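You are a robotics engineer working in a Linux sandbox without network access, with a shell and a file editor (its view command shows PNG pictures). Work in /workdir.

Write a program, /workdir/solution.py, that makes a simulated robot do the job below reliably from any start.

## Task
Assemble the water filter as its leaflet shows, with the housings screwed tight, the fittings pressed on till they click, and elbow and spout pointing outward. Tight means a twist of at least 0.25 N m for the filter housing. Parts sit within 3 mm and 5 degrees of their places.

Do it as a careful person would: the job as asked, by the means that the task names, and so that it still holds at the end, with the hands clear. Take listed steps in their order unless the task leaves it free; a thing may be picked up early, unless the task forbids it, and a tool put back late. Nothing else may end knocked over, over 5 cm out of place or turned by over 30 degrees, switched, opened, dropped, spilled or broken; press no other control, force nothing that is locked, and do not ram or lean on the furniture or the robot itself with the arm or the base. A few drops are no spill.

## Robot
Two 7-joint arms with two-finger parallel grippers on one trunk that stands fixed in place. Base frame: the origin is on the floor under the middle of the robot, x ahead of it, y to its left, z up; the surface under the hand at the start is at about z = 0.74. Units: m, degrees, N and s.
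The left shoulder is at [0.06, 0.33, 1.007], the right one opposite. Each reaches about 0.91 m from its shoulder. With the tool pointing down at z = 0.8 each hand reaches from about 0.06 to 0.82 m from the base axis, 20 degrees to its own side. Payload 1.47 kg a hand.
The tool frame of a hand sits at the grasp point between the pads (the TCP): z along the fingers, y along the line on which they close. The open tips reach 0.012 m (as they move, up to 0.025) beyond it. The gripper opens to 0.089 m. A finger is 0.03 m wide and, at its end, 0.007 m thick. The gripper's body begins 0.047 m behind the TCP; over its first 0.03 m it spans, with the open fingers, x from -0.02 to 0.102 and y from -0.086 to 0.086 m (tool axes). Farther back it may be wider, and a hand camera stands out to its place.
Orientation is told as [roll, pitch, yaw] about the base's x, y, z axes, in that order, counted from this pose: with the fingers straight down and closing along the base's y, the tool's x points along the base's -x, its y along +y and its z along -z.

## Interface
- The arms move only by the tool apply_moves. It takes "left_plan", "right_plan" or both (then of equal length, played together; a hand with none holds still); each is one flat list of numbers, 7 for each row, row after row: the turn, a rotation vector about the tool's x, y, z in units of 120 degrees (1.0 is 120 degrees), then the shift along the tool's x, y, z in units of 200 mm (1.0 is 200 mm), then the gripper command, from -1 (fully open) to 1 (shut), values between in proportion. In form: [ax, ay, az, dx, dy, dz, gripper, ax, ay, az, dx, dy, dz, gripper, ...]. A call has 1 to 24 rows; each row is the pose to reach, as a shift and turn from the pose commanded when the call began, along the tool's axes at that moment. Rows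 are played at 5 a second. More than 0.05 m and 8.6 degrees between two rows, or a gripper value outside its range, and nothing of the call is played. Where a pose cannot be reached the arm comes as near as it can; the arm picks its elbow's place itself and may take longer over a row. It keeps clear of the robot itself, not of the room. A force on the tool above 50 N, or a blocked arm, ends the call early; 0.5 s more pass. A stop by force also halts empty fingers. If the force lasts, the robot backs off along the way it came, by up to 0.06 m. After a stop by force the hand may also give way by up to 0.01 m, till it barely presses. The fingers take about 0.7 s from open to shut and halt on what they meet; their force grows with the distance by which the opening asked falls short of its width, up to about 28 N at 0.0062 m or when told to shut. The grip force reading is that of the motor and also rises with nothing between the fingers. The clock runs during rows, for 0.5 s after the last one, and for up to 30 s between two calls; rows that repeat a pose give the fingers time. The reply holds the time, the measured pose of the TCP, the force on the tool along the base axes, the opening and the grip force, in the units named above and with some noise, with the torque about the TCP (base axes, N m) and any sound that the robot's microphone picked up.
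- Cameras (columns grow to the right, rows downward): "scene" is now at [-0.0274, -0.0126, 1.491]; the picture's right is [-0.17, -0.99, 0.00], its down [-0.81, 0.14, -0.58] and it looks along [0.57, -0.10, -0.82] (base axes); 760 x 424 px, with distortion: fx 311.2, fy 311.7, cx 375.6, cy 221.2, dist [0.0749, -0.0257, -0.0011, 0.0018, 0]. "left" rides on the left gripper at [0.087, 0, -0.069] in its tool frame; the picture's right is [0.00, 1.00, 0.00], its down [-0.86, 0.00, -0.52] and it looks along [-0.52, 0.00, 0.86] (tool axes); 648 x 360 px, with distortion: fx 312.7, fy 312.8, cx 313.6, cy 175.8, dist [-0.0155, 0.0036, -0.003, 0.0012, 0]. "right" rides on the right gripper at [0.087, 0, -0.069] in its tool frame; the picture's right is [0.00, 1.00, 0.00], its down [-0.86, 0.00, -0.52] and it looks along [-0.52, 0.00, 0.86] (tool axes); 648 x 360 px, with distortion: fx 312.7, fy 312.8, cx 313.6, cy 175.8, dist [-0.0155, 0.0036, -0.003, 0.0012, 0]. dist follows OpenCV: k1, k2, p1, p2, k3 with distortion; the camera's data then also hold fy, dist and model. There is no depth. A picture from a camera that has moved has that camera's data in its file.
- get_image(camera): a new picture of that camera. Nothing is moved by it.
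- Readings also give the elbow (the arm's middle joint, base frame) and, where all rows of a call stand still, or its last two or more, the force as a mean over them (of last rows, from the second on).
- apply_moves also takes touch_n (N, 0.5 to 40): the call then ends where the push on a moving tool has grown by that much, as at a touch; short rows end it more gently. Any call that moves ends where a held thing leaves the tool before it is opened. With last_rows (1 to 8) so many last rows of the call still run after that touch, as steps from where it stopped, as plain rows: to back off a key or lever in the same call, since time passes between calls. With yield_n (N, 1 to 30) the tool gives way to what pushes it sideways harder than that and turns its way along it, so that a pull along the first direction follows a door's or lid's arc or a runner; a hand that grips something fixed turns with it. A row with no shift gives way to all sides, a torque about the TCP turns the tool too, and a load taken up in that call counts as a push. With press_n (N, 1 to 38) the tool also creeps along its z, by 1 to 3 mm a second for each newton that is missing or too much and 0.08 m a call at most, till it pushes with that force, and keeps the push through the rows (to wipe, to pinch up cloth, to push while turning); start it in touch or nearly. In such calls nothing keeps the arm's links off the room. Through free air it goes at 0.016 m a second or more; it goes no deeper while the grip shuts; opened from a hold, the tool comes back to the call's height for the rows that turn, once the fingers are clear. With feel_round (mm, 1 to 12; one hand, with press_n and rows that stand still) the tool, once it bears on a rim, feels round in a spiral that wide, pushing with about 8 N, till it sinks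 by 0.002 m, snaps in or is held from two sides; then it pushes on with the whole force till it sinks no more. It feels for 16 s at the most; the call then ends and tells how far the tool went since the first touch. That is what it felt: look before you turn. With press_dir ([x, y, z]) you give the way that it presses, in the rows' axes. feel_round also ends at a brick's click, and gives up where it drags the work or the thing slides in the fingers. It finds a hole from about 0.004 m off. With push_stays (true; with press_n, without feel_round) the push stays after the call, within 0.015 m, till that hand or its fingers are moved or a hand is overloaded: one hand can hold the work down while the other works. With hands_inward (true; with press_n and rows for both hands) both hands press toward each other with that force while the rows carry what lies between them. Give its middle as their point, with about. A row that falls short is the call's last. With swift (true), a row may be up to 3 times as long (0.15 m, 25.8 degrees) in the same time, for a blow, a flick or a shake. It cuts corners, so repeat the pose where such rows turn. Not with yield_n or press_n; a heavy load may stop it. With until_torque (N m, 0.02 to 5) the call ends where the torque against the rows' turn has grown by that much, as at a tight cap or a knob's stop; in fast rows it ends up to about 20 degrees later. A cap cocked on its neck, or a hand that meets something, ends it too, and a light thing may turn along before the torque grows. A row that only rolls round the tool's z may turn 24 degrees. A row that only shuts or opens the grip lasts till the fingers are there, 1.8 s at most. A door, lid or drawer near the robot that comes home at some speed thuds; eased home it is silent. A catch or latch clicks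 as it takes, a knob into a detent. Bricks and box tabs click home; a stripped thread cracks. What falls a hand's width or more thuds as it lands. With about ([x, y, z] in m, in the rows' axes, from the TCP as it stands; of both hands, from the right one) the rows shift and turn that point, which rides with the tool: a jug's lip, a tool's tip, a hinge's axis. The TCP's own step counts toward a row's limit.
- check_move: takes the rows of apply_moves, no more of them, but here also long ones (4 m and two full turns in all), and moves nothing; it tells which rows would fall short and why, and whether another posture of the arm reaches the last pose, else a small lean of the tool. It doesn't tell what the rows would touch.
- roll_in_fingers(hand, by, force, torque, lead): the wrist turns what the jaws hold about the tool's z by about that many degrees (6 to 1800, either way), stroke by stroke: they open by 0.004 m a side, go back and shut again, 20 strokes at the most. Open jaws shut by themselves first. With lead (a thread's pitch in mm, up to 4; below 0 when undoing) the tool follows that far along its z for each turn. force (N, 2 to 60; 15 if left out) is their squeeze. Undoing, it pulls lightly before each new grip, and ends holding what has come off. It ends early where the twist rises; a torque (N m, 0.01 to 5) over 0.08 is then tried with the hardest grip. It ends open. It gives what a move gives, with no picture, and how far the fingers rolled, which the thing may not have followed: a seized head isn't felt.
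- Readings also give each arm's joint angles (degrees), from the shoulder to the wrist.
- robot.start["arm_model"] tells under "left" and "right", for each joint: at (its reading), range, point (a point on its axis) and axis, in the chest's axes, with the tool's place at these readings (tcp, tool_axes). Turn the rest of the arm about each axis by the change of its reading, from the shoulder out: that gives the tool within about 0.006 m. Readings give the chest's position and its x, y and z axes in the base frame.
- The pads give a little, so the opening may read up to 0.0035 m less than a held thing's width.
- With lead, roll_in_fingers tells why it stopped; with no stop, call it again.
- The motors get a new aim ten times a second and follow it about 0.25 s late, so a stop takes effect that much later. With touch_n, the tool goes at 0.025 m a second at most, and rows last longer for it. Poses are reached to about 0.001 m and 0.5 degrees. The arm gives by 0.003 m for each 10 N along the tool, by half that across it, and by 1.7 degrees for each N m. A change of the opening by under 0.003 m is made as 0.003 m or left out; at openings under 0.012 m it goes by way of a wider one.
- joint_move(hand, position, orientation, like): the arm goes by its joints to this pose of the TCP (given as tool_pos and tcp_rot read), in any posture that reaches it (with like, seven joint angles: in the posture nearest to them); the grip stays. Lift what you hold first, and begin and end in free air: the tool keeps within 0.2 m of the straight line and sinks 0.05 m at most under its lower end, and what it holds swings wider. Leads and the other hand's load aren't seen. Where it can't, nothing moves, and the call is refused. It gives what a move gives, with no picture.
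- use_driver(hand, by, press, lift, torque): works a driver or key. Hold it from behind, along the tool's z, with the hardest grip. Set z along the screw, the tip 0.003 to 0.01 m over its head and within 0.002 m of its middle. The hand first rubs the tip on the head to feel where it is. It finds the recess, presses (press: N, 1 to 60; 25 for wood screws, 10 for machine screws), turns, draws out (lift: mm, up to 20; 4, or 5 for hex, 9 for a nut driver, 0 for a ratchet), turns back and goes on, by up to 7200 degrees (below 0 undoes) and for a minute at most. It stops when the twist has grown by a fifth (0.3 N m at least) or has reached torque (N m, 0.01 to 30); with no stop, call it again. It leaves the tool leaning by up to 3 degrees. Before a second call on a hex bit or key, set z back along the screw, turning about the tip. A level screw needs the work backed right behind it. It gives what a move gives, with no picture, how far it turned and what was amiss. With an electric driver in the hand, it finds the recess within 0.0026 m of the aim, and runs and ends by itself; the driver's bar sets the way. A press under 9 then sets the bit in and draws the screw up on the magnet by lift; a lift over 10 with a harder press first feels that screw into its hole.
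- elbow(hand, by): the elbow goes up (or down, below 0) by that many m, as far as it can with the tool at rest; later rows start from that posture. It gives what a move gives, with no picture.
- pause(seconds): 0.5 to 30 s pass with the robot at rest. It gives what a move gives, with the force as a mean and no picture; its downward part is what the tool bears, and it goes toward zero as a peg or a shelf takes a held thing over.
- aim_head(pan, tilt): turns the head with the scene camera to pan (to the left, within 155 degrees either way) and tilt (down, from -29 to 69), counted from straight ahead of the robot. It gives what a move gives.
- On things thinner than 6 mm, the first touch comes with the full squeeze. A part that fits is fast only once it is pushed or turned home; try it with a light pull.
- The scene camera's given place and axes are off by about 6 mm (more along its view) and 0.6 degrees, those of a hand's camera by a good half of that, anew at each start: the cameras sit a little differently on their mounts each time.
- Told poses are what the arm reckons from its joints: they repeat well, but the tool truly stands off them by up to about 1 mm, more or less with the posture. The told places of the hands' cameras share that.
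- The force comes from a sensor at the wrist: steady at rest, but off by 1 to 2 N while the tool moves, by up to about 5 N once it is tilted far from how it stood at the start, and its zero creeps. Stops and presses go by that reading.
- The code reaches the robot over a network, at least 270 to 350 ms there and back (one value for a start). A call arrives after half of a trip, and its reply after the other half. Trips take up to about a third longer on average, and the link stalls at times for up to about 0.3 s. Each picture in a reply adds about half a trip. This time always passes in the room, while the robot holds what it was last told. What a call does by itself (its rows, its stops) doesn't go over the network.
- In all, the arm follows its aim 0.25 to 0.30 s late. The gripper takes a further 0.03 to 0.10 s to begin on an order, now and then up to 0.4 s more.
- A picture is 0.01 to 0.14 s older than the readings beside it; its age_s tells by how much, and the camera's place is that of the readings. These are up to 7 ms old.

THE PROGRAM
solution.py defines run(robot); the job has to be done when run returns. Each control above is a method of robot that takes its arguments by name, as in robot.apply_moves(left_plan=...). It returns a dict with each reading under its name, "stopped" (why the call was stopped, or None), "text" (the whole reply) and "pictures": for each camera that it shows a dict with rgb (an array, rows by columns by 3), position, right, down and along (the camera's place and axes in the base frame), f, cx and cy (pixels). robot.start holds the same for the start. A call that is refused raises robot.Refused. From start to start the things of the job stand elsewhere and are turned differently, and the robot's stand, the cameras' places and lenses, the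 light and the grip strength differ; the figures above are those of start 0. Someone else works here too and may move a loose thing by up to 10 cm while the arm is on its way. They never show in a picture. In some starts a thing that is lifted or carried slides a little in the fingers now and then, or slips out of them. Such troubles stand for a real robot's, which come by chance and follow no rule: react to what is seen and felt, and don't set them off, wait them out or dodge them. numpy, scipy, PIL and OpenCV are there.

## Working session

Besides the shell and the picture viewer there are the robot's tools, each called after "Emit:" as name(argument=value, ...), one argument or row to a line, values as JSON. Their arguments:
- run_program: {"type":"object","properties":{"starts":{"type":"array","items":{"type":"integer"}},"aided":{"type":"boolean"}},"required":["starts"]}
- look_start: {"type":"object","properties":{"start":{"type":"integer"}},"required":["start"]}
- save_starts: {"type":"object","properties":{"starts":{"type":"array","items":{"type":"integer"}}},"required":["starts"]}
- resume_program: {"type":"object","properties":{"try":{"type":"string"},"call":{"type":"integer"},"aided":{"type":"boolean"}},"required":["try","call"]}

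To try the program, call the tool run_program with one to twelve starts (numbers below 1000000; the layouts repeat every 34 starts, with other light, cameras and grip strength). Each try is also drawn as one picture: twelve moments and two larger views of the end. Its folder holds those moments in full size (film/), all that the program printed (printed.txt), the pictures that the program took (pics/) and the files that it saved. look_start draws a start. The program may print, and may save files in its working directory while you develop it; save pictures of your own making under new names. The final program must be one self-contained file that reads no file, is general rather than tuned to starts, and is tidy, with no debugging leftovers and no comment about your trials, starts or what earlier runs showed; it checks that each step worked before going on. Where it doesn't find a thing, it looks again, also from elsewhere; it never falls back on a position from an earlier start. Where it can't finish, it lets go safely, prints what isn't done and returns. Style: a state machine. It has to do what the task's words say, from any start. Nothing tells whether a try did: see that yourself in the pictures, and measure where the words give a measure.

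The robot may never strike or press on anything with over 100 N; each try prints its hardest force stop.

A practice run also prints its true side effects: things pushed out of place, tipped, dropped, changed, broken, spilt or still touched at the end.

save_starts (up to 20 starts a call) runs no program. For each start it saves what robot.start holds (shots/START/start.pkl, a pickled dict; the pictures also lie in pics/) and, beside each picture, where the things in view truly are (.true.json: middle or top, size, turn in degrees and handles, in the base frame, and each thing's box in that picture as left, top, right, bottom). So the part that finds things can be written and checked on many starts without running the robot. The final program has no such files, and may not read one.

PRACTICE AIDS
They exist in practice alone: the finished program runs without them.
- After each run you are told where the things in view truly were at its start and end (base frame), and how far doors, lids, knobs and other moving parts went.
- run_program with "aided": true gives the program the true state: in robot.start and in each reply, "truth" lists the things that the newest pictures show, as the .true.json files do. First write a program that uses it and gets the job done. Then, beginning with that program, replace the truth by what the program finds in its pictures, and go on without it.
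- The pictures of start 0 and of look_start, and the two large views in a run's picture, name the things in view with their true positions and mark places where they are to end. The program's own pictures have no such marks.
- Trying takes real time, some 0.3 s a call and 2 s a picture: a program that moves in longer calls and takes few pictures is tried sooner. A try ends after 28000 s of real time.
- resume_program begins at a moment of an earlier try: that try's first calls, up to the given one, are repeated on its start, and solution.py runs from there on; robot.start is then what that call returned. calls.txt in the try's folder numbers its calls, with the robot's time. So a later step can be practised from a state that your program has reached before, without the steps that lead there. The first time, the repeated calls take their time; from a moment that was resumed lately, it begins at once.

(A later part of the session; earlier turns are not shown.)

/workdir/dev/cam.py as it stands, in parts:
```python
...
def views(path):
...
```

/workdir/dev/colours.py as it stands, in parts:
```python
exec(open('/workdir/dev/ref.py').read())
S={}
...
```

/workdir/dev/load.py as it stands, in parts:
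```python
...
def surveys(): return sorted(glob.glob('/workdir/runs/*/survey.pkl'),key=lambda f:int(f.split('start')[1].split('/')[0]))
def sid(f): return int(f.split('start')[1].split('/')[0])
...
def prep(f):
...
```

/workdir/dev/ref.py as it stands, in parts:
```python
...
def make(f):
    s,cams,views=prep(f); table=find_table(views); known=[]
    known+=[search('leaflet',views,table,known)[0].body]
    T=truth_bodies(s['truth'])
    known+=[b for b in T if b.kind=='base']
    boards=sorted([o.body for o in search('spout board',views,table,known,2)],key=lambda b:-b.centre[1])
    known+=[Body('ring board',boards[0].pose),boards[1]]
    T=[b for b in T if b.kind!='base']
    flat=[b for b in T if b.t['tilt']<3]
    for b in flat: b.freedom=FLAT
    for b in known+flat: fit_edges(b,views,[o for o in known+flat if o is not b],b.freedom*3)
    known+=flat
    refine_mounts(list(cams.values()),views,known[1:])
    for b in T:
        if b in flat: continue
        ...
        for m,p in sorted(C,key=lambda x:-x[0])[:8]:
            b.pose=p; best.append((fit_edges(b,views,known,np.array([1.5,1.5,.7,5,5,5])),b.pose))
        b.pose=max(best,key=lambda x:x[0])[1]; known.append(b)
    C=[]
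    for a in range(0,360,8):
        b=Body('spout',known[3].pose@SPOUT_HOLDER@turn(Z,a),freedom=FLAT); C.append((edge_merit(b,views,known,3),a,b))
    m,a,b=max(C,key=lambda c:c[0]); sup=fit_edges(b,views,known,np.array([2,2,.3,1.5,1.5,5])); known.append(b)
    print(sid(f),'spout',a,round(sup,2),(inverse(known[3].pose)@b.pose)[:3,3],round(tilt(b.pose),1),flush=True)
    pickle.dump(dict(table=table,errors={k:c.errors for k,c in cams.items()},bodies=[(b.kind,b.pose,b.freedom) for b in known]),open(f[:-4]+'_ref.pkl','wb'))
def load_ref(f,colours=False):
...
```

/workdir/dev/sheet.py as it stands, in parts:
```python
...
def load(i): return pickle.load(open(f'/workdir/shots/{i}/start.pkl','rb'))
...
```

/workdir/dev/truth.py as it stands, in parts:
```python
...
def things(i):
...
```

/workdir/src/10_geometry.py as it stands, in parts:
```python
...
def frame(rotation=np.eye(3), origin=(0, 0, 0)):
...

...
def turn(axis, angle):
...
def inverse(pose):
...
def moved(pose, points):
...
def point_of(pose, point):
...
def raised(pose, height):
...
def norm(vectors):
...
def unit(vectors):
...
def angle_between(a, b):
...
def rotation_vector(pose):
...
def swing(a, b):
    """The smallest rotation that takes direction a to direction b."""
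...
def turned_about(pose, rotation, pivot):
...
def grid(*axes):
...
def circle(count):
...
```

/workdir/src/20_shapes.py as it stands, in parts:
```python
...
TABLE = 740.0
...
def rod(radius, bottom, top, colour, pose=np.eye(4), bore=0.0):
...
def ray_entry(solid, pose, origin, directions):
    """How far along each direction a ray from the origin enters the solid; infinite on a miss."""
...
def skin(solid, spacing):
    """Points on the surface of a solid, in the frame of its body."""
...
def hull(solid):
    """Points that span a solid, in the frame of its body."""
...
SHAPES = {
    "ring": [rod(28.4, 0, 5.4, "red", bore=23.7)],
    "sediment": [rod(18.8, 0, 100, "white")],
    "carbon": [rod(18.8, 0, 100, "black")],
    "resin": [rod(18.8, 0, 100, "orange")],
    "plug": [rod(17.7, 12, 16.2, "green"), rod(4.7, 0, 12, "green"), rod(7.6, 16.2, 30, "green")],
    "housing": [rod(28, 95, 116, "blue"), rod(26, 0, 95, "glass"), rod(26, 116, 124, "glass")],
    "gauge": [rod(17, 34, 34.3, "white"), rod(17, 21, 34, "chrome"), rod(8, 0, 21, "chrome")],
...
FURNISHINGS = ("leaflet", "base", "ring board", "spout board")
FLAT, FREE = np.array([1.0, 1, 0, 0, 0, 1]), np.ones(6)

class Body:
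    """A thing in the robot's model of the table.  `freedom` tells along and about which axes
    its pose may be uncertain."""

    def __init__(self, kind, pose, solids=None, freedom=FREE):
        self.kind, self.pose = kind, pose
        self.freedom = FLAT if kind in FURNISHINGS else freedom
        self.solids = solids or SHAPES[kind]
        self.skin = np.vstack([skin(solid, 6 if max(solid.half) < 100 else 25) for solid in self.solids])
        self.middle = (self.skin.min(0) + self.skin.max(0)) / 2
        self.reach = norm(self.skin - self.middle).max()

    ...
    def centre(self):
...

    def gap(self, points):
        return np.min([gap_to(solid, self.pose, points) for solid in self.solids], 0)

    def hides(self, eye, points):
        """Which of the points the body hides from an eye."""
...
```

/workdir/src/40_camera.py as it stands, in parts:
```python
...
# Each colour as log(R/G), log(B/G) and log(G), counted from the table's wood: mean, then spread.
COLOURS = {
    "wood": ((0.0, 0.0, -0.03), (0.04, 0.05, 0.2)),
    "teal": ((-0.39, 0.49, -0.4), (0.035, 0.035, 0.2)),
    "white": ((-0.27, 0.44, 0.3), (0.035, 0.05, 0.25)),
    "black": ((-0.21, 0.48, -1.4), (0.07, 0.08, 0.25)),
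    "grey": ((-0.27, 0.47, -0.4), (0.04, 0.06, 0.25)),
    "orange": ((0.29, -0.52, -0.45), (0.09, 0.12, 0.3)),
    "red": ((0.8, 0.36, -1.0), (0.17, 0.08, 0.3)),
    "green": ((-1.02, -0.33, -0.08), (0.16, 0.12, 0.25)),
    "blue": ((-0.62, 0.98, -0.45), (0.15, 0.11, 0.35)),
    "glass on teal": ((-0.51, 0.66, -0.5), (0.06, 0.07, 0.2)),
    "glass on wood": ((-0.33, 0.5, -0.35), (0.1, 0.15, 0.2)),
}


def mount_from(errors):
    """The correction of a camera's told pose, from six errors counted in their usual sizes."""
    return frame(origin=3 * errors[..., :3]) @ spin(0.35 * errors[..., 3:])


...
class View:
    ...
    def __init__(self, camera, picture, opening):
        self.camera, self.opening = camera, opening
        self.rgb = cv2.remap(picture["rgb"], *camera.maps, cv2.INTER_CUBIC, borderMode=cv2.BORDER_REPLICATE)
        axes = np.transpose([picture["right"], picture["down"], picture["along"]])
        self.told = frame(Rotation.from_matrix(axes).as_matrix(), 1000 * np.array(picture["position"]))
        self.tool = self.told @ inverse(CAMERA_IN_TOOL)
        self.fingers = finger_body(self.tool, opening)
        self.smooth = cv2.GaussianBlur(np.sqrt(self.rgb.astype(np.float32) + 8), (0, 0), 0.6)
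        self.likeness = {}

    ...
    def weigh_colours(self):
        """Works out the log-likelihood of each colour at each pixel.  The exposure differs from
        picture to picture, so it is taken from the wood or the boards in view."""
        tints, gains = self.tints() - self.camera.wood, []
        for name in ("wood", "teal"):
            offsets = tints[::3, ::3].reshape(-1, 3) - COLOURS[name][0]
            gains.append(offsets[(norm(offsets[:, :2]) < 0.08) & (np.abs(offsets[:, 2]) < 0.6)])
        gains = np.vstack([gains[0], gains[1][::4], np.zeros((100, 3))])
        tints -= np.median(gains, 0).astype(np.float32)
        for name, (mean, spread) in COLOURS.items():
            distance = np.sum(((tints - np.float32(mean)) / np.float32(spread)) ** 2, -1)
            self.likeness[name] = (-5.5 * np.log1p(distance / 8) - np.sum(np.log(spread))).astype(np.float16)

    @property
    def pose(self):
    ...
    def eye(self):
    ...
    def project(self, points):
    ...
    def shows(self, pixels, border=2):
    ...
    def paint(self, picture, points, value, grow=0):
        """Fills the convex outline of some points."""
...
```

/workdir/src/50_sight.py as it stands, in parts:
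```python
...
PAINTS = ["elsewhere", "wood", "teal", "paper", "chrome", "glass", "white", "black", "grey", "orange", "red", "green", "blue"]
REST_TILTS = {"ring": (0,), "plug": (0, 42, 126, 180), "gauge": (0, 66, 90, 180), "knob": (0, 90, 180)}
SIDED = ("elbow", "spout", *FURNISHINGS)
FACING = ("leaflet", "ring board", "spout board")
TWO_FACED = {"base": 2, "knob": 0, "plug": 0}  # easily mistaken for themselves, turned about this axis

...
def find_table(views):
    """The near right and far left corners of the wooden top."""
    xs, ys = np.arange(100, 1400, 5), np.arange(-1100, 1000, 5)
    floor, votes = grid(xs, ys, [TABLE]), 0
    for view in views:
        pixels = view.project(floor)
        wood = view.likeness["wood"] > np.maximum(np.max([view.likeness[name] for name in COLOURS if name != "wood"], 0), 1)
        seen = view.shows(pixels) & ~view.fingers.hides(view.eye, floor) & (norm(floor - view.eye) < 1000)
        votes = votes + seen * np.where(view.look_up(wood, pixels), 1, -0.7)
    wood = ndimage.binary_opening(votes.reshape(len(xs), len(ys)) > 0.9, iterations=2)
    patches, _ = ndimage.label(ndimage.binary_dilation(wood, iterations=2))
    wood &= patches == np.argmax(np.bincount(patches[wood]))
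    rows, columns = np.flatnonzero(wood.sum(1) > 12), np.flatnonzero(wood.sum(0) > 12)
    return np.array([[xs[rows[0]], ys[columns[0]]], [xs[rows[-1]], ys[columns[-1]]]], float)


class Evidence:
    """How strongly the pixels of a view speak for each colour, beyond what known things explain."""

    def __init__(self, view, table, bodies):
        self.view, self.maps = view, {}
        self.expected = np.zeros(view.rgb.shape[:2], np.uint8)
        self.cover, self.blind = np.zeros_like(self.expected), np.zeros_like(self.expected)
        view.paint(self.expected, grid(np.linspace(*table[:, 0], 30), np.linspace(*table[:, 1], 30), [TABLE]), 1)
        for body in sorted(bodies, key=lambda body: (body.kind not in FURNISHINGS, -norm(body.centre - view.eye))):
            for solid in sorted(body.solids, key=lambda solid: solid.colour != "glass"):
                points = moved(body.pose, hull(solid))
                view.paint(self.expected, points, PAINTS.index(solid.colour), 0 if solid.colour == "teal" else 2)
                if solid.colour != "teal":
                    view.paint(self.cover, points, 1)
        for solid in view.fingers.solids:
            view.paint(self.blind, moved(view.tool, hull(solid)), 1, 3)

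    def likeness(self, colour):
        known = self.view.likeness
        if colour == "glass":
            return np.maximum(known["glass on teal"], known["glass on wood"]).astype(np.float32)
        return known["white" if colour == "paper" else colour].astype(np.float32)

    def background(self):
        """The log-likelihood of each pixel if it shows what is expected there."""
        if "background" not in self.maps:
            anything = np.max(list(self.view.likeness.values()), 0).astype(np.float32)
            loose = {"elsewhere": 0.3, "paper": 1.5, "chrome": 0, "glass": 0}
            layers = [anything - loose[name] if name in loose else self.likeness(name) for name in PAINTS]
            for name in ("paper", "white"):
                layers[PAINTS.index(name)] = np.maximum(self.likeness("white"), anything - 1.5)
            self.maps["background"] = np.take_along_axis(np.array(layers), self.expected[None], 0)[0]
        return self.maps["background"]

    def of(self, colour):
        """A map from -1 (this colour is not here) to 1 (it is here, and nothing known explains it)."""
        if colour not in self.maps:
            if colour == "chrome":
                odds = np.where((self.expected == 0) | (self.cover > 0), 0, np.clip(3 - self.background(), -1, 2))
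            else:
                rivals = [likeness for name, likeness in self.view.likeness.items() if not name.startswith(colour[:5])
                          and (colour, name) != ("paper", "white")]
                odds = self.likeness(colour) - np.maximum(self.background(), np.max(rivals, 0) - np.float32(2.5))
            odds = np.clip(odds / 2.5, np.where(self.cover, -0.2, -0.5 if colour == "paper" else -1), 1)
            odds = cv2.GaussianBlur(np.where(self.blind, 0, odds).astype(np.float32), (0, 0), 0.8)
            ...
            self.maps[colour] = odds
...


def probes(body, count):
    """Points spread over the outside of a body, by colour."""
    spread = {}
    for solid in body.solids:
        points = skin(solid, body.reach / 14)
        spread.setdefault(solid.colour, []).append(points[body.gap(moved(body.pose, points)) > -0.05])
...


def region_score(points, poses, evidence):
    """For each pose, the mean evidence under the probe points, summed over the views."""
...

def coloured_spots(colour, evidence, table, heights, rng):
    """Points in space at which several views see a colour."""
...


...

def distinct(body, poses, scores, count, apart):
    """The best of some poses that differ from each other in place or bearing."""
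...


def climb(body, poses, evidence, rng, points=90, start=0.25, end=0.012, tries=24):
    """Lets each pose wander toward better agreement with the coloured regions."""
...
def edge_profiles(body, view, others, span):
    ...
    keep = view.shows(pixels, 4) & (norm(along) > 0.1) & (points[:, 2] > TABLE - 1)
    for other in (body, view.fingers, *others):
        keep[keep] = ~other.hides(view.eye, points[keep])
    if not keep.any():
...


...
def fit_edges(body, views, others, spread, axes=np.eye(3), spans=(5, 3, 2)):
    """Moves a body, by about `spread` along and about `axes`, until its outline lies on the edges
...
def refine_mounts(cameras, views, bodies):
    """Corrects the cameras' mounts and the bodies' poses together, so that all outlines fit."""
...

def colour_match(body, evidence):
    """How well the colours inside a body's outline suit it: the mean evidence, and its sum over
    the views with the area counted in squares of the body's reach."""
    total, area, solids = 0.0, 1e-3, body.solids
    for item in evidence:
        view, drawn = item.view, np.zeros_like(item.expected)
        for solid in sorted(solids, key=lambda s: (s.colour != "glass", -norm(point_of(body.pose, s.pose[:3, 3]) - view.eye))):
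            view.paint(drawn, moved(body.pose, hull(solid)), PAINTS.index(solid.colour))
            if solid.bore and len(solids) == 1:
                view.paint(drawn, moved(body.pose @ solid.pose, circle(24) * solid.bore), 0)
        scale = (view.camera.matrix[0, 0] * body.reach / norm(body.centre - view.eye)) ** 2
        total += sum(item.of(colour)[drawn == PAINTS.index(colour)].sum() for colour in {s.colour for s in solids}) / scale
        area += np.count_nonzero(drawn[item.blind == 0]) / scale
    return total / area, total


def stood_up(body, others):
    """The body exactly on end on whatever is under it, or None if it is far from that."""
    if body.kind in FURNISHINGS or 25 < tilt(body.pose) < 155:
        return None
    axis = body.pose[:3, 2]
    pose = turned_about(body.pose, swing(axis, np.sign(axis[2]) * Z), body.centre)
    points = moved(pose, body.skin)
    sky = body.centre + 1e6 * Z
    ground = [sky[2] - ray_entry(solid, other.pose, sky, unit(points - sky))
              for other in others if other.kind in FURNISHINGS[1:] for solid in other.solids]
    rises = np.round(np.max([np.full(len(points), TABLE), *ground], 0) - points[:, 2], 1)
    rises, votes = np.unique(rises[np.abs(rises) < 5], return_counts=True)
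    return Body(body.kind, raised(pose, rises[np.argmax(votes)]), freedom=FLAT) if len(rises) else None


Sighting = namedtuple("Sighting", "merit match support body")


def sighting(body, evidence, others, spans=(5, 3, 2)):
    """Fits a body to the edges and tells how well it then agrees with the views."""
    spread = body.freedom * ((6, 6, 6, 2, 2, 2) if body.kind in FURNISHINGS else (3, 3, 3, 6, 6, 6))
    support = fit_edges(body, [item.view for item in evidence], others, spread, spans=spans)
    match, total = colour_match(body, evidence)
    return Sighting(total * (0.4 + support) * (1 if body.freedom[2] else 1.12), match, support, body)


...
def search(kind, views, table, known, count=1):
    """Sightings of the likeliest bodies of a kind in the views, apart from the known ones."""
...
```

View /workdir/view/a.png

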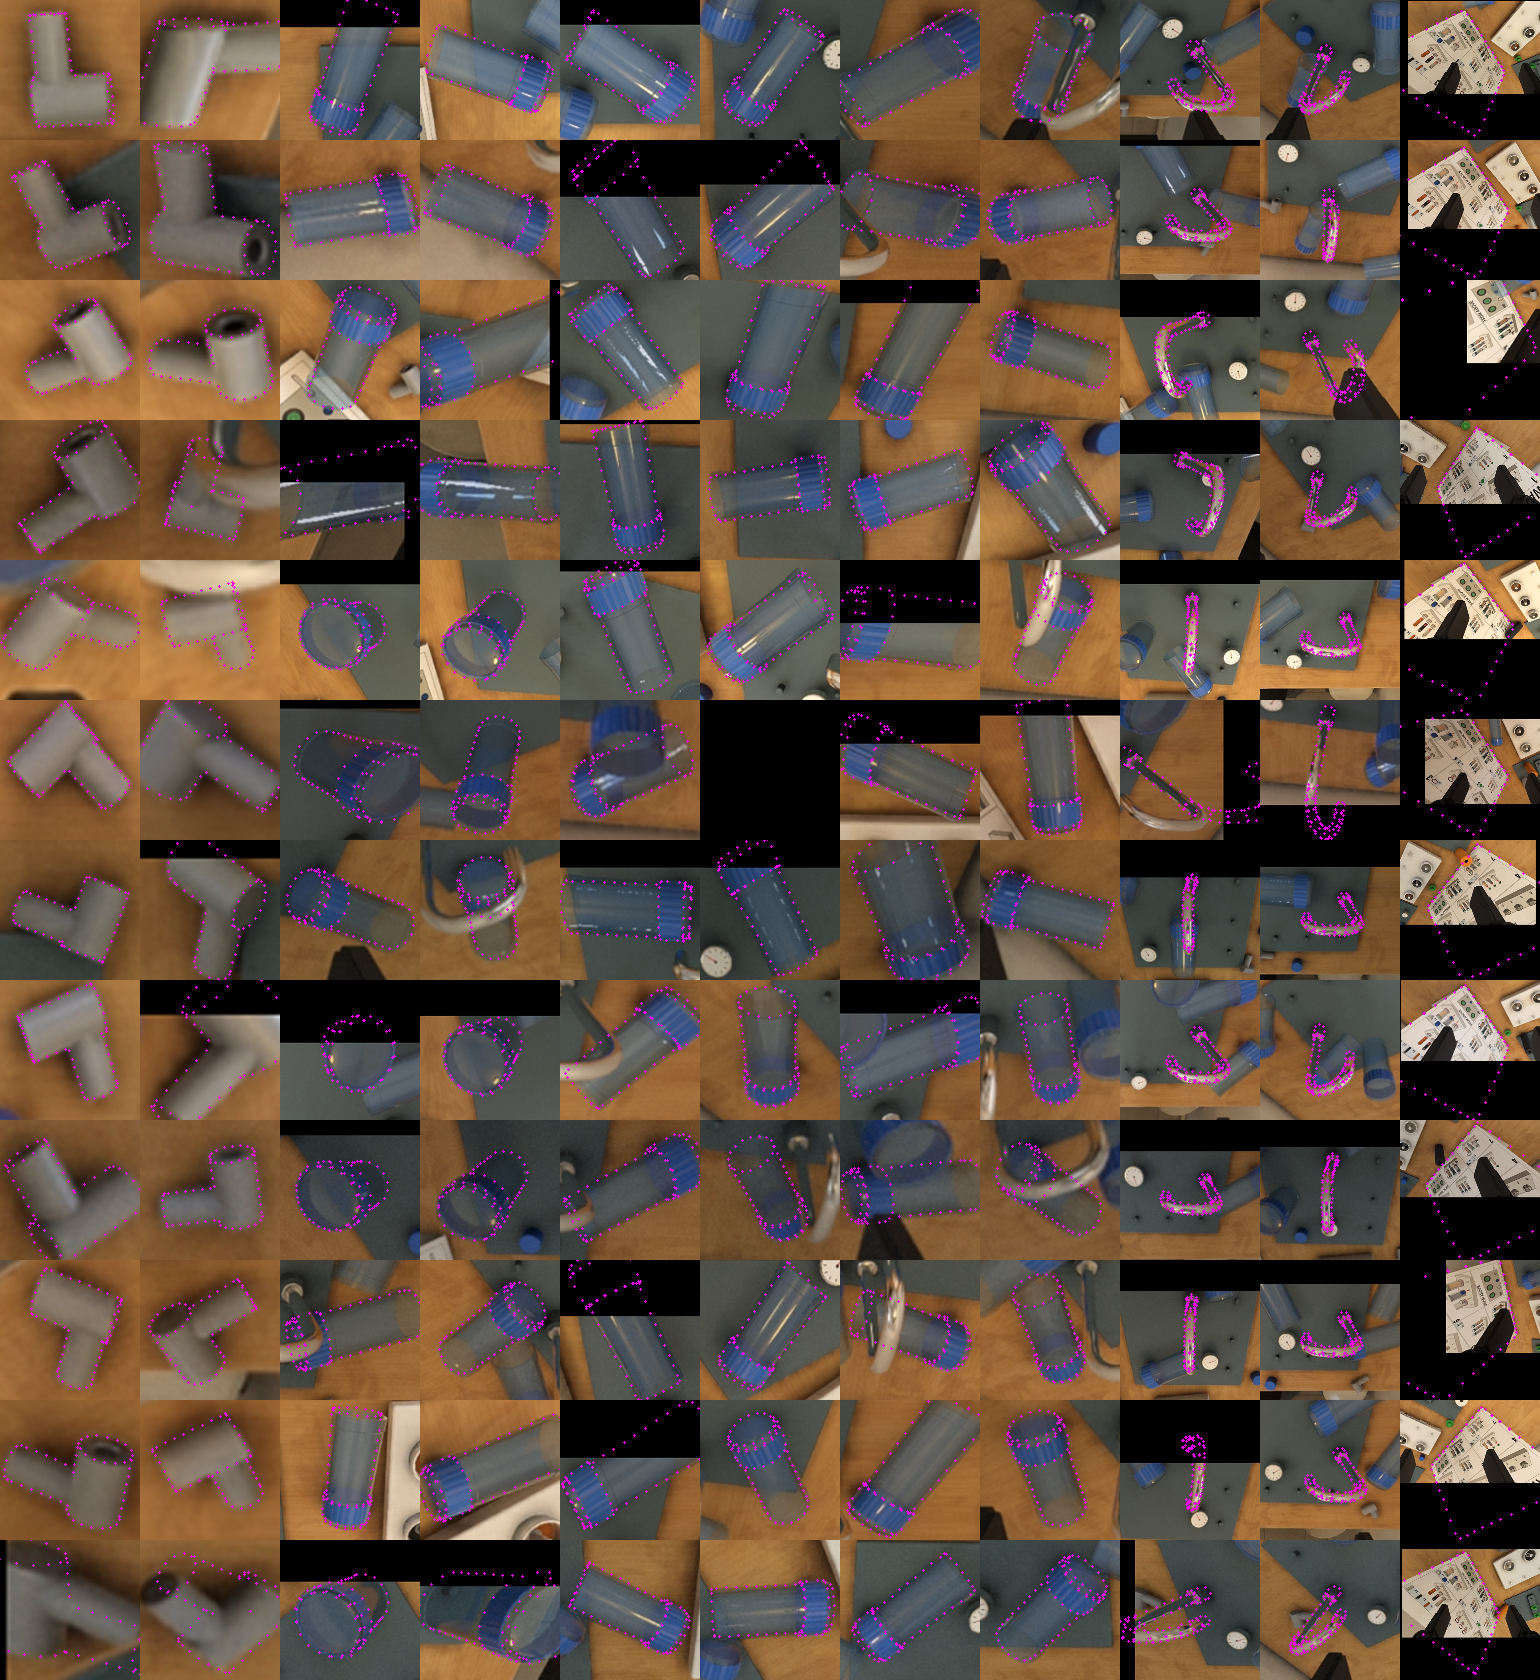

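```bash
cd /workdir && python3 - <<'E'
s=open('src/40_camera.py').read()
i,j=s.index('COLOURS = {'),s.index('def mount_from')
s=s[:i]+'''COLOURS = {
    "wood": ((0.0, 0.0, -0.03), (0.04, 0.05, 0.2)),
    "teal": ((-0.395, 0.49, -0.42), (0.035, 0.04, 0.26)),
    "white": ((-0.275, 0.44, 0.33), (0.03, 0.045, 0.24)),
    "black": ((-0.21, 0.47, -1.36), (0.07, 0.08, 0.27)),
    "grey": ((-0.255, 0.44, -0.14), (0.05, 0.06, 0.27)),
    "orange": ((0.29, -0.52, -0.43), (0.09, 0.12, 0.32)),
    "red": ((0.79, 0.36, -1.0), (0.16, 0.08, 0.3)),
    "green": ((-1.02, -0.32, -0.08), (0.15, 0.11, 0.24)),
    "blue": ((-0.59, 0.95, -0.45), (0.17, 0.13, 0.34)),
    "glass on teal": ((-0.47, 0.65, -0.36), (0.06, 0.06, 0.22)),
    "glass on wood": ((-0.33, 0.49, -0.23), (0.09, 0.11, 0.17)),
}


'''+s[j:]
open('src/40_camera.py','w').write(s)
s=open('src/50_sight.py').read()
i,j=s.index('class Evidence'),s.index('    def likeness(self')
s=s[:i]+'''def drawing(view, body, grow=0):
    """A body as the view would show it, in numbers of PAINTS."""
    def layer(solid):
        lowest = solid.colour == "glass" or max(solid.half) > 100
        return not lowest, -norm(point_of(body.pose, solid.pose[:3, 3]) - view.eye)

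    drawn = np.zeros(view.rgb.shape[:2], np.uint8)
    for solid in sorted(body.solids, key=layer):
        view.paint(drawn, moved(body.pose, hull(solid)), PAINTS.index(solid.colour), grow * (solid.colour != "teal"))
        if body.kind == "ring":
            view.paint(drawn, moved(body.pose @ solid.pose, circle(24) * (solid.bore - 1.5 * grow)), 0)
    return drawn


class Evidence:
    """How strongly the pixels of a view speak for each colour, beyond what known things explain."""

    def __init__(self, view, table, bodies):
        self.view, self.maps = view, {}
        self.expected = np.zeros(view.rgb.shape[:2], np.uint8)
        view.paint(self.expected, grid(np.linspace(*table[:, 0], 30), np.linspace(*table[:, 1], 30), [TABLE]), 1)
        for body in sorted(bodies, key=lambda body: (body.kind not in FURNISHINGS, -norm(body.centre - view.eye))):
            drawn = drawing(view, body, 2)
            np.copyto(self.expected, drawn, where=drawn > 0)
        self.cover = self.expected > PAINTS.index("teal")
        self.blind = drawing(view, view.fingers, 3) > 0

'''+s[j:]
s=s.replace('(self.cover > 0)','self.cover')
i,j=s.index('    total, area, solids = 0.0'),s.index('def stood_up')
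s=s[:i]+'''    total, area = 0.0, 1e-3
    for item in evidence:
        drawn = drawing(item.view, body)
        scale = (item.view.camera.matrix[0, 0] * body.reach / norm(body.centre - item.view.eye)) ** 2
        for colour in {solid.colour for solid in body.solids}:
            total += item.of(colour)[drawn == PAINTS.index(colour)].sum() / scale
        area += np.count_nonzero(drawn[~item.blind]) / scale
    return total / area, total


'''+s[j:]
s=s.replace('''    for solid in body.solids:
        points = skin(solid, body.reach / 14)''','''    for solid in (solid for solid in body.solids if solid.half[0] * max(solid.half) > 25):
        points = skin(solid, body.reach / 14)''')
s=s.replace('''    return Sighting(total * (0.4 + support) * (1 if body.freedom[2] else 1.12), match, support, body)''',
'''    sunk = max(0, TABLE - 1.5 - body.bottom) if body.kind not in FURNISHINGS else 0
    return Sighting(total * (0.4 + support) * (1 if body.freedom[2] else 1.12) / (1 + 0.15 * sunk), match, support, body)''')
open('src/50_sight.py','w').write(s)
E
cat > dev/t1.py <<'E'
exec(open('/workdir/dev/ref.py').read())
def test(f):
    t0=time.time(); s,cams,views=prep(f); table=find_table(views); known=[]
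    T=[Body(k,p) for k,p,fr in pickle.load(open(f[:-4]+'_ref.pkl','rb'))['bodies']]
    def err(b):
        x=min([x for x in T if x.kind==b.kind or x.kind[-5:]==b.kind[-5:]=='board'],key=lambda x:norm(x.pose[:3,3]-b.pose[:3,3]) if b.kind in FURNISHINGS else norm(x.centre-b.centre))
        a=angle_between(x.pose[:3,2],b.pose[:3,2])
        if b.kind in('ring','resin','sediment','carbon'): a=min(a,180-a)
        if b.kind in SIDED: a=norm(rotation_vector(x.pose@inverse(b.pose)))
        return norm(x.pose[:3,3]-b.pose[:3,3]) if b.kind in FURNISHINGS else norm(x.centre-b.centre),a
    def look(kind,n):
        F=search(kind,views,table,known,n)
        for i,o in enumerate(F):
            e=err(o.body); print('S',sid(f),kind.replace(' ','_'),int(i<n),'%.1f %.2f %.2f'%o[:3],'%.1f %.1f'%e)
        if len(F)<n: print('S',sid(f),kind,1,0,0,0,999,999)
        return [o.body for o in F[:n]]
    known+=look('leaflet',1); known+=look('base',1)
    boards=sorted(look('spout board',2),key=lambda b:-b.centre[1])
    known+=[Body('ring board',boards[0].pose),boards[1]]
    for kind,n in (('ring',3),('plug',3),('resin',1),('sediment',1),('carbon',1)): known+=look(kind,n)
    refine_mounts(list(cams.values()),views,known[1:])
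    known.append([b for b in T if b.kind=='spout'][0])
    for kind,n in (('knob',1),('housing',3),('gauge',1),('elbow',1)): known+=look(kind,n)
    print('T',sid(f),time.time()-t0,flush=True)
for f in surveys()[int(sys.argv[1])::2]: test(f)
E
cat > dev/t1.sh <<'E'
export OMP_NUM_THREADS=1 OPENBLAS_NUM_THREADS=1
python3 dev/t1.py 0 > /tmp/a.txt & python3 dev/t1.py 1 > /tmp/b.txt; wait
cat /tmp/a.txt /tmp/b.txt | python3 -c "
import sys,numpy as np
np.set_printoptions(precision=2,suppress=True,linewidth=200)
R={}
for l in sys.stdin:
    w=l.split()
    if w[0]=='S':
        v=list(map(float,w[4:])); good=v[3]<5 and v[4]<10
        if w[3]=='1' and not good or w[3]=='0' and good: print(l.strip())
        R.setdefault(w[2],[]).append(v+[good])
    elif w[0]!='T': print(l)
for k,v in R.items():
    v=np.array(v); g=v[v[:,5]>0]; b=v[v[:,3]>15]
    print(k,len(g),'min',g[:,:3].min(0),'med',np.median(g[:,:3],0),'maxerr',g[:,3:5].max(0),'| false max',b[:,:3].max(0) if len(b) else '')
"
E
time bash dev/t1.sh; grep -h ^T /tmp/a.txt
```

```text
S 34 plug 1 16.8 0.89 0.52 2.4 25.9
S 34 knob 1 9.3 0.65 0.35 237.2 77.9
S 34 gauge 1 4.1 0.37 0.33 199.1 65.8
S 34 elbow 1 5.3 0.34 0.39 242.0 128.1
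S 36 leaflet 1 1.5 0.36 0.18 166.3 35.7
S 36 plug 1 0 0 0 999 999
S 36 knob 1 13.0 0.77 0.40 166.0 6.3
S 36 gauge 1 5.7 0.54 0.38 9.9 39.2
S 36 elbow 1 3.9 0.37 0.37 305.0 137.8
S 38 elbow 1 3.6 0.34 0.38 535.1 167.8
S 40 leaflet 1 5.2 0.67 0.49 9.9 0.0
S 40 plug 1 14.5 0.92 0.54 1.6 173.1
S 40 knob 1 9.9 0.81 0.29 194.3 15.2
S 40 gauge 1 6.8 0.45 0.36 242.5 87.8
S 40 elbow 1 3.1 0.29 0.36 341.4 137.7
S 42 plug 1 0 0 0 999 999
S 42 elbow 1 12.3 0.64 0.58 0.5 15.8
S 44 leaflet 1 5.8 0.66 0.50 10.0 0.0
S 44 plug 1 0 0 0 999 999
S 44 knob 1 15.4 0.64 0.32 152.8 17.3
S 44 gauge 1 3.8 0.40 0.42 15.8 53.7
S 44 elbow 1 4.2 0.34 0.35 524.6 126.7
S 35 plug 1 0 0 0 999 999
S 35 gauge 1 4.1 0.45 0.40 16.1 52.8
S 35 elbow 1 3.0 0.31 0.38 354.2 122.3
S 37 plug 1 0 0 0 999 999
S 37 housing 1 0.4 0.03 0.35 86.8 178.4
S 37 elbow 1 5.8 0.34 0.41 452.7 140.1
S 39 plug 1 12.9 0.67 0.35 0.7 145.7
S 39 plug 1 0 0 0 999 999
S 39 knob 1 11.1 0.60 0.32 356.0 86.8
S 39 housing 1 1.2 0.23 0.17 56.1 87.3
S 39 gauge 1 6.0 0.60 0.30 357.7 131.3
S 39 elbow 1 2.7 0.27 0.36 166.2 176.4
S 41 plug 1 11.4 0.68 0.37 2.7 124.8
S 41 plug 1 0 0 0 999 999
S 41 housing 1 0.4 0.19 0.16 41.9 65.9
S 41 elbow 1 5.0 0.44 0.28 9.0 152.5
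S 43 plug 1 0 0 0 999 999
S 43 knob 1 17.3 0.74 0.32 246.0 21.9
S 43 gauge 1 4.7 0.42 0.46 21.0 133.4
S 43 elbow 1 3.9 0.34 0.40 551.2 160.3
S 45 knob 1 9.1 0.79 0.33 208.3 58.6
S 45 housing 1 2.2 0.39 0.20 53.7 128.0
S 45 gauge 1 3.7 0.63 0.45 161.5 44.4
S 45 elbow 1 7.4 0.52 0.62 783.0 80.4
leaflet 9 min [5.3  0.61 0.42] med [6.7  0.73 0.57] maxerr [1.1 0.1] | false max [1.5  0.36 0.18]
base 12 min [6.3  0.45 0.45] med [12.25  0.69  0.51] maxerr [1.2 0.5] | false max 
spout_board 24 min [3.6  0.35 0.4 ] med [6.9  0.5  0.53] maxerr [1.3 0.3] | false max 
ring 36 min [5.6  0.74 0.7 ] med [10.1   0.88  0.81] maxerr [1.  4.4] | false max [1.1  0.35 0.41]
plug 20 min [14.4   0.8   0.68] med [27.5   0.88  0.77] maxerr [2.2 3.4] | false max [0. 0. 0.]
resin 12 min [5.6  0.61 0.68] med [9.55 0.75 0.77] maxerr [1.2 0.2] | false max [3.9  0.47 0.46]
sediment 12 min [4.4  0.3  0.82] med [9.35 0.64 0.86] maxerr [0.8 0. ] | false max [2.7  0.78 0.59]
carbon 12 min [1.9  0.26 0.67] med [10.6   0.7   0.83] maxerr [1.4 0.2] | false max [2.   0.39 0.31]
knob 5 min [24.7   0.62  0.81] med [31.1   0.62  0.82] maxerr [0.4 0. ] | false max [17.3   0.83  0.4 ]
housing 32 min [1.2  0.15 0.32] med [4.8  0.56 0.54] maxerr [3.3 6.2] | false max [2.2  0.39 0.35]
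gauge 4 min [8.7  0.39 0.84] med [13.25  0.53  0.89] maxerr [0.5 0. ] | false max [7.3  0.65 0.51]
T 34 24.981375694274902
T 36 25.842994928359985
T 38 29.736443996429443
T 40 30.20763349533081
T 42 25.75143265724182
T 44 27.76949906349182Traceback (most recent call last):
  File "<string>", line 14, in <module>
    print(k,len(g),'min',g[:,:3].min(0),'med',np.median(g[:,:3],0),'maxerr',g[:,3:5].max(0),'| false max',b[:,:3].max(0) if len(b) else '')
                         ~~~~~~~~~~~^^^
    return umr_minimum(a, axis, None, out, keepdims, initial, where)
ValueError: zero-size array to reduction operation minimum which has no identity

real	2m44.760s
user	5m21.707s
sys	0m2.272s
```

```bash
cd /workdir && python3 - <<'E'
s=open('src/50_sight.py').read()
s=s.replace('''        lowest = solid.colour == "glass" or max(solid.half) > 100
        return not lowest, -norm(''','''        return max(solid.half) < 100, -norm(''')
s=s.replace('''np.maximum(known["glass on teal"], known["glass on wood"]).astype(np.float32)''','''np.max([known["glass on teal"], known["glass on wood"], known["blue"]], 0).astype(np.float32)''')
s=s.replace('''                rivals = [likeness for name, likeness in self.view.likeness.items() if not name.startswith(colour[:5])
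                          and (colour, name) != ("paper", "white")]
                odds = self.likeness(colour) - np.maximum(self.background(), np.max(rivals, 0) - np.float32(2.5))''',
'''                odds = self.likeness(colour) - np.maximum(self.background(), self.view.likeliest - 2.5)''')
s=s.replace('''            anything = np.max(list(self.view.likeness.values()), 0).astype(np.float32)
''','''            anything = self.view.likeliest
''')
s=s.replace('''np.maximum(np.max([view.likeness[name] for name in COLOURS if name != "wood"], 0), 1)''','np.maximum(view.likeliest - 0.1, 1)')
i,j=s.index('def coloured_spots'),s.index('def distinct')
s=s[:i]+'''def coloured_places(body, evidence, table, count):
    """Clouds of points in space at which the views agree on a body's main colour, best first."""
    step, colour = 5.0, body.solids[0].colour
    corner = np.r_[table[0] - 30, TABLE + 3]
    size = np.int32(np.r_[np.minimum(table[1], (1050, 800)) + 30 - corner[:2], 165] / step)
    votes, seen = np.zeros((2, *size[::-1]), np.float32)
    for item in evidence:
        lens = item.view.camera.matrix @ inverse(item.view.pose)[:3]
        layers = np.dstack([item.of(colour), np.float32(~item.blind)])
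        for level in range(size[2]):
            plane = lens @ np.transpose([(step, 0, 0, 0), (0, step, 0, 0), (*(corner + level * step * Z), 1)])
            warped = cv2.warpPerspective(layers, plane, size[:2], flags=cv2.INTER_LINEAR | cv2.WARP_INVERSE_MAP)
            warped[np.add.outer(plane[2, 1] * np.arange(size[1]), plane[2, 0] * np.arange(size[0])) + plane[2, 2] < 30] = 0
            votes[level] += warped[..., 0]
            seen[level] += warped[..., 1]
    agreement = (votes / (seen + 1.5)).T * (seen.T > 1.5)
    blur = np.sort(body.solids[0].half)[1] / 2.5 / step
    density, places = ndimage.gaussian_filter(np.maximum(agreement, 0) ** 2, blur, mode="constant"), []
    cells = np.argwhere(agreement > 0.1)
    while len(places) < count and len(cells):
        distance = norm(cells - cells[np.argmax(density[tuple(cells.T)])]) * step
        cloud = cells[distance < 0.8 * body.reach]
        cloud = cloud[agreement[tuple(cloud.T)] > 0.6 * agreement[tuple(cloud.T)].max()]
        places.append(corner + step * cloud)
        cells = cells[distance > max(body.reach * 0.9, 30)]
    return places


def guesses(body, spots, rng, count):
    """Random poses of a body that put its first solid on one of the spots."""
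    rotation = turn(Z, rng.uniform(-1, 1, count) * (35 if body.kind in FACING else 180))
    if body.kind in FURNISHINGS:
        return frame(rotation[:, :3, :3], rng.choice(spots, count))
    resting = rng.choice(REST_TILTS.get(body.kind, (0, 90, 90)), count)
    lean = np.where(rng.random(count) < 0.7, resting, np.degrees(np.arccos(rng.uniform(-1, 1, count))))
    roll = np.where(rng.random(count) < 0.6, rng.choice((-90, 90), count), rng.uniform(0, 360, count))
    rotation = (rotation @ turn(Y, lean) @ turn(Z, roll))[:, :3, :3]
    anchors = rng.choice(skin(body.solids[0], body.reach / 10), count)
    return frame(rotation, rng.choice(spots, count) - np.einsum("nij,nj->ni", rotation, anchors))


'''+s[j:]
i=s.index('def colour_match')
s=s[:i]+'''def colour_match(body, evidence):
    """How well the colours inside a body's outline suit it: the mean evidence, and its sum over
    the views with the area counted in squares of the body's reach."""
    total, area = 0.0, 1e-3
    for item in evidence:
        drawn = drawing(item.view, body)
        scale = (item.view.camera.matrix[0, 0] * body.reach / norm(body.centre - item.view.eye)) ** 2
        for colour in {solid.colour for solid in body.solids}:
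            total += item.of(colour)[drawn == PAINTS.index(colour)].sum() / scale
        area += np.count_nonzero(drawn[~item.blind]) / scale
    return total / area, total


def ground_under(points, bodies):
    """The height of the table, the boards or the base under each point."""
    sky = points.mean(0) + 1e6 * Z
    tops = [sky[2] - ray_entry(solid, body.pose, sky, unit(points - sky))
            for body in bodies if body.kind in FURNISHINGS[1:] for solid in body.solids]
    return np.max([np.full(len(points), TABLE), *tops], 0)


def stood_up(body, end, others):
    """The body exactly on end, with its axis up or down, or None if nothing is there to carry it."""
    pose = turned_about(body.pose, swing(body.pose[:3, 2], end * Z), body.centre)
    points = moved(pose, body.skin)
    rises = np.round(ground_under(points, others) - points[:, 2], 1)
    rises, votes = np.unique(rises[(np.abs(rises) < 8) & body.faces(-end)], return_counts=True)
    return Body(body.kind, raised(pose, rises[np.argmax(votes)]), freedom=FLAT) if len(rises) else None


Sighting = namedtuple("Sighting", "merit match support body")


def sighting(body, evidence, others, spans=(5, 3, 2)):
    """Fits a body to the edges and tells how well it then agrees with the views."""
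    spread = (6, 6, 6, 2, 2, 2) if body.kind in FURNISHINGS else np.repeat([3, np.clip(200 / body.reach, 4, 10)], 3)
    support = fit_edges(body, [item.view for item in evidence], others, body.freedom * spread, spans=spans)
    match, total = colour_match(body, evidence)
    sunk = max(0, TABLE - 1.5 - body.bottom) if body.kind not in FURNISHINGS else 0
    merit = (total / len(evidence) + 0.3) * support ** 1.5 * (1 if body.freedom[2] else 1.15) / (1 + 0.15 * sunk)
    return Sighting(merit, match, support, body)


def best_sighting(kind, poses, evidence, others):
    """The best fit that starts from one of these poses, from the same turned over, or on end."""
    def best(bodies, count=1, spans=(5, 3, 2)):
        return sorted((sighting(body, evidence, others, spans) for body in bodies if body), key=lambda one: -one.merit)[:count]

    found = best([Body(kind, pose) for pose in poses], 3, (10, 5, 3) if kind in FURNISHINGS else (5, 3))
    first = found[0].body
    again = [one.body for one in found]
    if kind in TWO_FACED:
        again.append(Body(kind, turned_about(first.pose, turn(first.pose[:3, TWO_FACED[kind]], 180), first.centre)))
    if kind not in FURNISHINGS:
        again += [stood_up(first, end, others) for end in (1, -1) if end > 0 or kind not in TWO_ENDED]
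    return best(again)[0]


def best_views(evidence, point, reach, bodies, count=5):
    """The evidence of the nearest views that show a place."""
    def distance(item):
        view, marks = item.view, point + 0.5 * reach * np.array([X, -X, Y, -Y, Z])
        clear = view.shows(view.project(marks)) & ~view.fingers.hides(view.eye, marks)
        open_to_view = np.mean(clear & ~np.any([body.hides(view.eye, marks) for body in bodies] or [0], 0))
        return norm(point - view.eye) / (0.6 * open_to_view + 0.4) if clear.sum() > 1 else np.inf

    ranked = sorted((distance(item), number) for number, item in enumerate(evidence))
    return [evidence[number] for far, number in ranked[:count] if np.isfinite(far)]


def search_furnishing(kind, evidence, table, known):
    """The likeliest sighting of one of the large things."""
    rng, body = np.random.default_rng(0), Body(kind, np.eye(4))
    poses = guesses(body, grid(np.arange(table[0, 0], 1050, 10), np.arange(*table[:, 1], 10), [TABLE]), rng, 5000)
    poses, _ = distinct(body, poses, region_score(probes(body, 40), poses, evidence), 24, 0.4 * body.reach)
    poses, _ = distinct(body, *climb(body, poses, evidence, rng), 4, 0.3 * body.reach)
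    return best_sighting(kind, climb(body, poses, evidence, rng, 900, 0.08, 0.005, 12)[0], evidence, known)


def search_place(kind, spots, evidence, known):
    """The likeliest sighting of a part at a cloud of points that have its colour."""
    rng, body = np.random.default_rng(0), Body(kind, np.eye(4))
    evidence = best_views(evidence, spots.mean(0), body.reach, known)
    if not evidence:
        return Sighting(0, 0, 0, body)
    poses = guesses(body, spots, rng, 2500)
    poses, _ = distinct(body, poses, region_score(probes(body, 40), poses, evidence), 40, 0.4 * body.reach)
    poses, _ = distinct(body, *climb(body, poses, evidence, rng), 10, 0.3 * body.reach)
    return best_sighting(kind, poses, evidence, known)
'''
s=s.replace('''TWO_FACED = {"base": 2, "knob": 0, "plug": 0}''','''TWO_ENDED = ("ring", "sediment", "carbon", "resin")
TWO_FACED = {"base": 2, "knob": 0, "plug": 0, "housing": 0}''')
s=s.replace('''    for other in (body, view.fingers, *others):
        keep[keep]''','''    sight = unit(body.centre - view.eye)
    nearby = [other for other in others if norm(np.cross(sight, other.centre - view.eye)) < other.reach + 1.3 * body.reach]
    for other in (body, view.fingers, *nearby):
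        keep[keep]''')
open('src/50_sight.py','w').write(s)
s=open('src/40_camera.py').read()
s=s.replace('''.astype(np.float16)
''','''.astype(np.float16)
        self.likeliest = np.max([np.float32(likeness) for likeness in self.likeness.values()], 0)
''').replace("self.likeness = {}","self.likeness, self.likeliest = {}, None")
open('src/40_camera.py','w').write(s)
s=open('src/20_shapes.py').read()
s=s.replace('''rod(28, 95, 116, "blue"), rod(26, 0, 95, "glass"),''','''rod(26, 0, 95, "glass"), rod(28, 95, 116, "blue"),''')
s=s.replace('''    def gap(self, points):''','''    def faces(self, end):
        """Which points of the skin look along the body's axis, or against it."""
        return self.gap(moved(self.pose, self.skin + end * Z)) > 0.3

    def gap(self, points):''')
s=s.replace('''        self.skin = np.vstack([skin(solid, 6 if max(solid.half) < 100 else 25) for solid in self.solids])
''','''        self.skin = whole_skin(self.solids) if solids else SKINS[kind]
''')
s=s.replace('''class Body:''','''def whole_skin(solids):
    return np.vstack([skin(solid, 6 if max(solid.half) < 100 else 25) for solid in solids])


SKINS = {kind: whole_skin(solids) for kind, solids in SHAPES.items()}


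class Body:''')
open('src/20_shapes.py','w').write(s)
s=open('dev/t1.py').read()
i,j=s.index('    def look'),s.index("    print('T'")
s=s[:i]+'''    def ev(): return [Evidence(v,table,known) for v in views]
    def show(kind,F,n):
        for i,o in enumerate(F): print('S',sid(f),kind.replace(' ','_'),int(i<n),'%.2f %.2f %.2f'%o[:3],'%.1f %.1f'%err(o.body))
    def furn(kind):
        o=search_furnishing(kind,ev(),table,known); show(kind,[o],1); known.append(o.body)
    def look(kind,n):
        E=ev(); F=[]
        for sp in coloured_places(Body(kind,np.eye(4)),E,table,n+2+(n>1)):
            F.append(search_place(kind,sp,E,known))
        F.sort(key=lambda o:-o.match*o.support**2); G=[]
        for o in F:
            if all(g.body.gap(o.body.centre[None])[0]>8 and norm(g.body.centre-o.body.centre)>20 for g in G): G.append(o)
        show(kind,G,n); known.extend(o.body for o in G[:n])
        if len(G)<n: print('S',sid(f),kind,1,0,0,0,999,999)
    for k in ('base','leaflet','spout board','spout board'): furn(k)
    i=2 if known[2].centre[1]>known[3].centre[1] else 3; known[i]=Body('ring board',known[i].pose)
    for kind,n in (('ring',3),('plug',3),('resin',1),('sediment',1),('carbon',1)): look(kind,n)
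    refine_mounts(list(cams.values()),views,[b for b in known if b.kind!='leaflet'])
    known.append([b for b in T if b.kind=='spout'][0])
    for kind,n in (('housing',3),('knob',1),('gauge',1),('elbow',1)): look(kind,n)
'''+s[j:]
open('dev/t1.py','w').write(s)
E
time bash dev/t1.sh; grep -h ^T /tmp/a.txt
```

```text
S 38 leaflet 1 0.32 0.62 0.52 13.8 0.0
S 38 gauge 1 0.53 0.53 0.51 8.4 42.6
S 40 leaflet 1 0.31 0.67 0.51 9.6 0.0
S 42 leaflet 1 0.35 0.72 0.52 10.3 0.0
S 42 housing 1 0 0 0 999 999
S 44 base 1 0.21 0.74 0.30 317.8 82.9
S 44 leaflet 1 0.08 0.37 0.26 101.9 27.3
S 44 sediment 1 0.25 0.97 0.22 283.9 62.6
S 44 gauge 1 0.13 0.79 0.13 332.8 180.0
S 44 elbow 1 0.50 0.71 0.42 518.9 169.2
S 35 gauge 1 0.49 0.45 0.54 22.1 140.4
S 35 elbow 1 0.84 0.68 0.63 1.9 19.5
S 37 base 1 0.20 0.65 0.27 1.2 180.0
S 37 housing 1 0 0 0 999 999
S 39 base 1 0.17 0.83 0.25 281.0 179.1
S 39 leaflet 1 0.14 0.39 0.36 8.3 2.8
S 39 sediment 1 0.08 1.00 0.12 382.1 87.8
S 39 housing 1 0.29 0.77 0.34 51.7 120.6
S 39 gauge 1 0.31 0.62 0.26 437.7 0.0
S 41 housing 1 0.01 -0.17 0.22 364.7 9.4
S 45 base 1 0.15 0.69 0.25 321.8 96.2
S 45 sediment 1 0.41 0.92 0.34 267.6 86.4
S 45 knob 1 0.39 0.07 0.79 10.6 98.2
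S 45 gauge 1 0.39 0.88 0.29 281.8 50.9
S 45 elbow 1 0.60 0.65 0.55 10.0 176.1
base 8 min [0.33 0.65 0.42] med [0.55 0.71 0.49] maxerr [1.3 0.1] | false max [0.21 0.83 0.3 ]
leaflet 7 min [0.18 0.33 0.42] med [0.42 0.73 0.59] maxerr [0.5 0. ] | false max [0.08 0.37 0.26]
spout_board 24 min [0.23 0.35 0.4 ] med [0.38 0.5  0.53] maxerr [1.3 0.3] | false max 
ring 36 min [0.87 0.82 0.72] med [1.15 0.92 0.84] maxerr [1.1 4.9] | false max 
plug 36 min [0.92 0.47 0.56] med [2.85 0.92 0.79] maxerr [2.4 1.9] | false max [ 0.02 -0.05  0.5 ]
resin 12 min [1.08 0.58 0.76] med [1.25 0.77 0.84] maxerr [2.3 0.7] | false max 
sediment 9 min [1.03 0.66 0.85] med [1.09 0.73 0.9 ] maxerr [0.8 0. ] | false max [0.41 1.   0.34]
carbon 12 min [0.43 0.28 0.65] med [1.42 0.73 0.89] maxerr [2.5 0.3] | false max [0.06 0.07 0.4 ]
housing 32 min [0.45 0.42 0.41] med [0.69 0.74 0.56] maxerr [4.  5.3] | false max [0.29 0.77 0.41]
knob 11 min [2.28 0.59 0.79] med [2.54 0.7  0.88] maxerr [0.3 0. ] | false max [0.27 0.39 0.55]
gauge 7 min [1.4  0.45 0.86] med [1.6  0.63 0.89] maxerr [0.5 0. ] | false max [0.96 0.93 0.55]
elbow 9 min [0.72 0.38 0.66] med [0.98 0.63 0.76] maxerr [1.7 4. ] | false max [0.5  0.88 0.52]
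T 34 44.33600687980652
T 36 41.78605079650879
T 38 41.75961971282959
T 40 43.125962257385254
T 42 43.98510193824768
T 44 40.430187702178955
real	4m15.975s
user	8m22.538s
sys	0m2.242s
```

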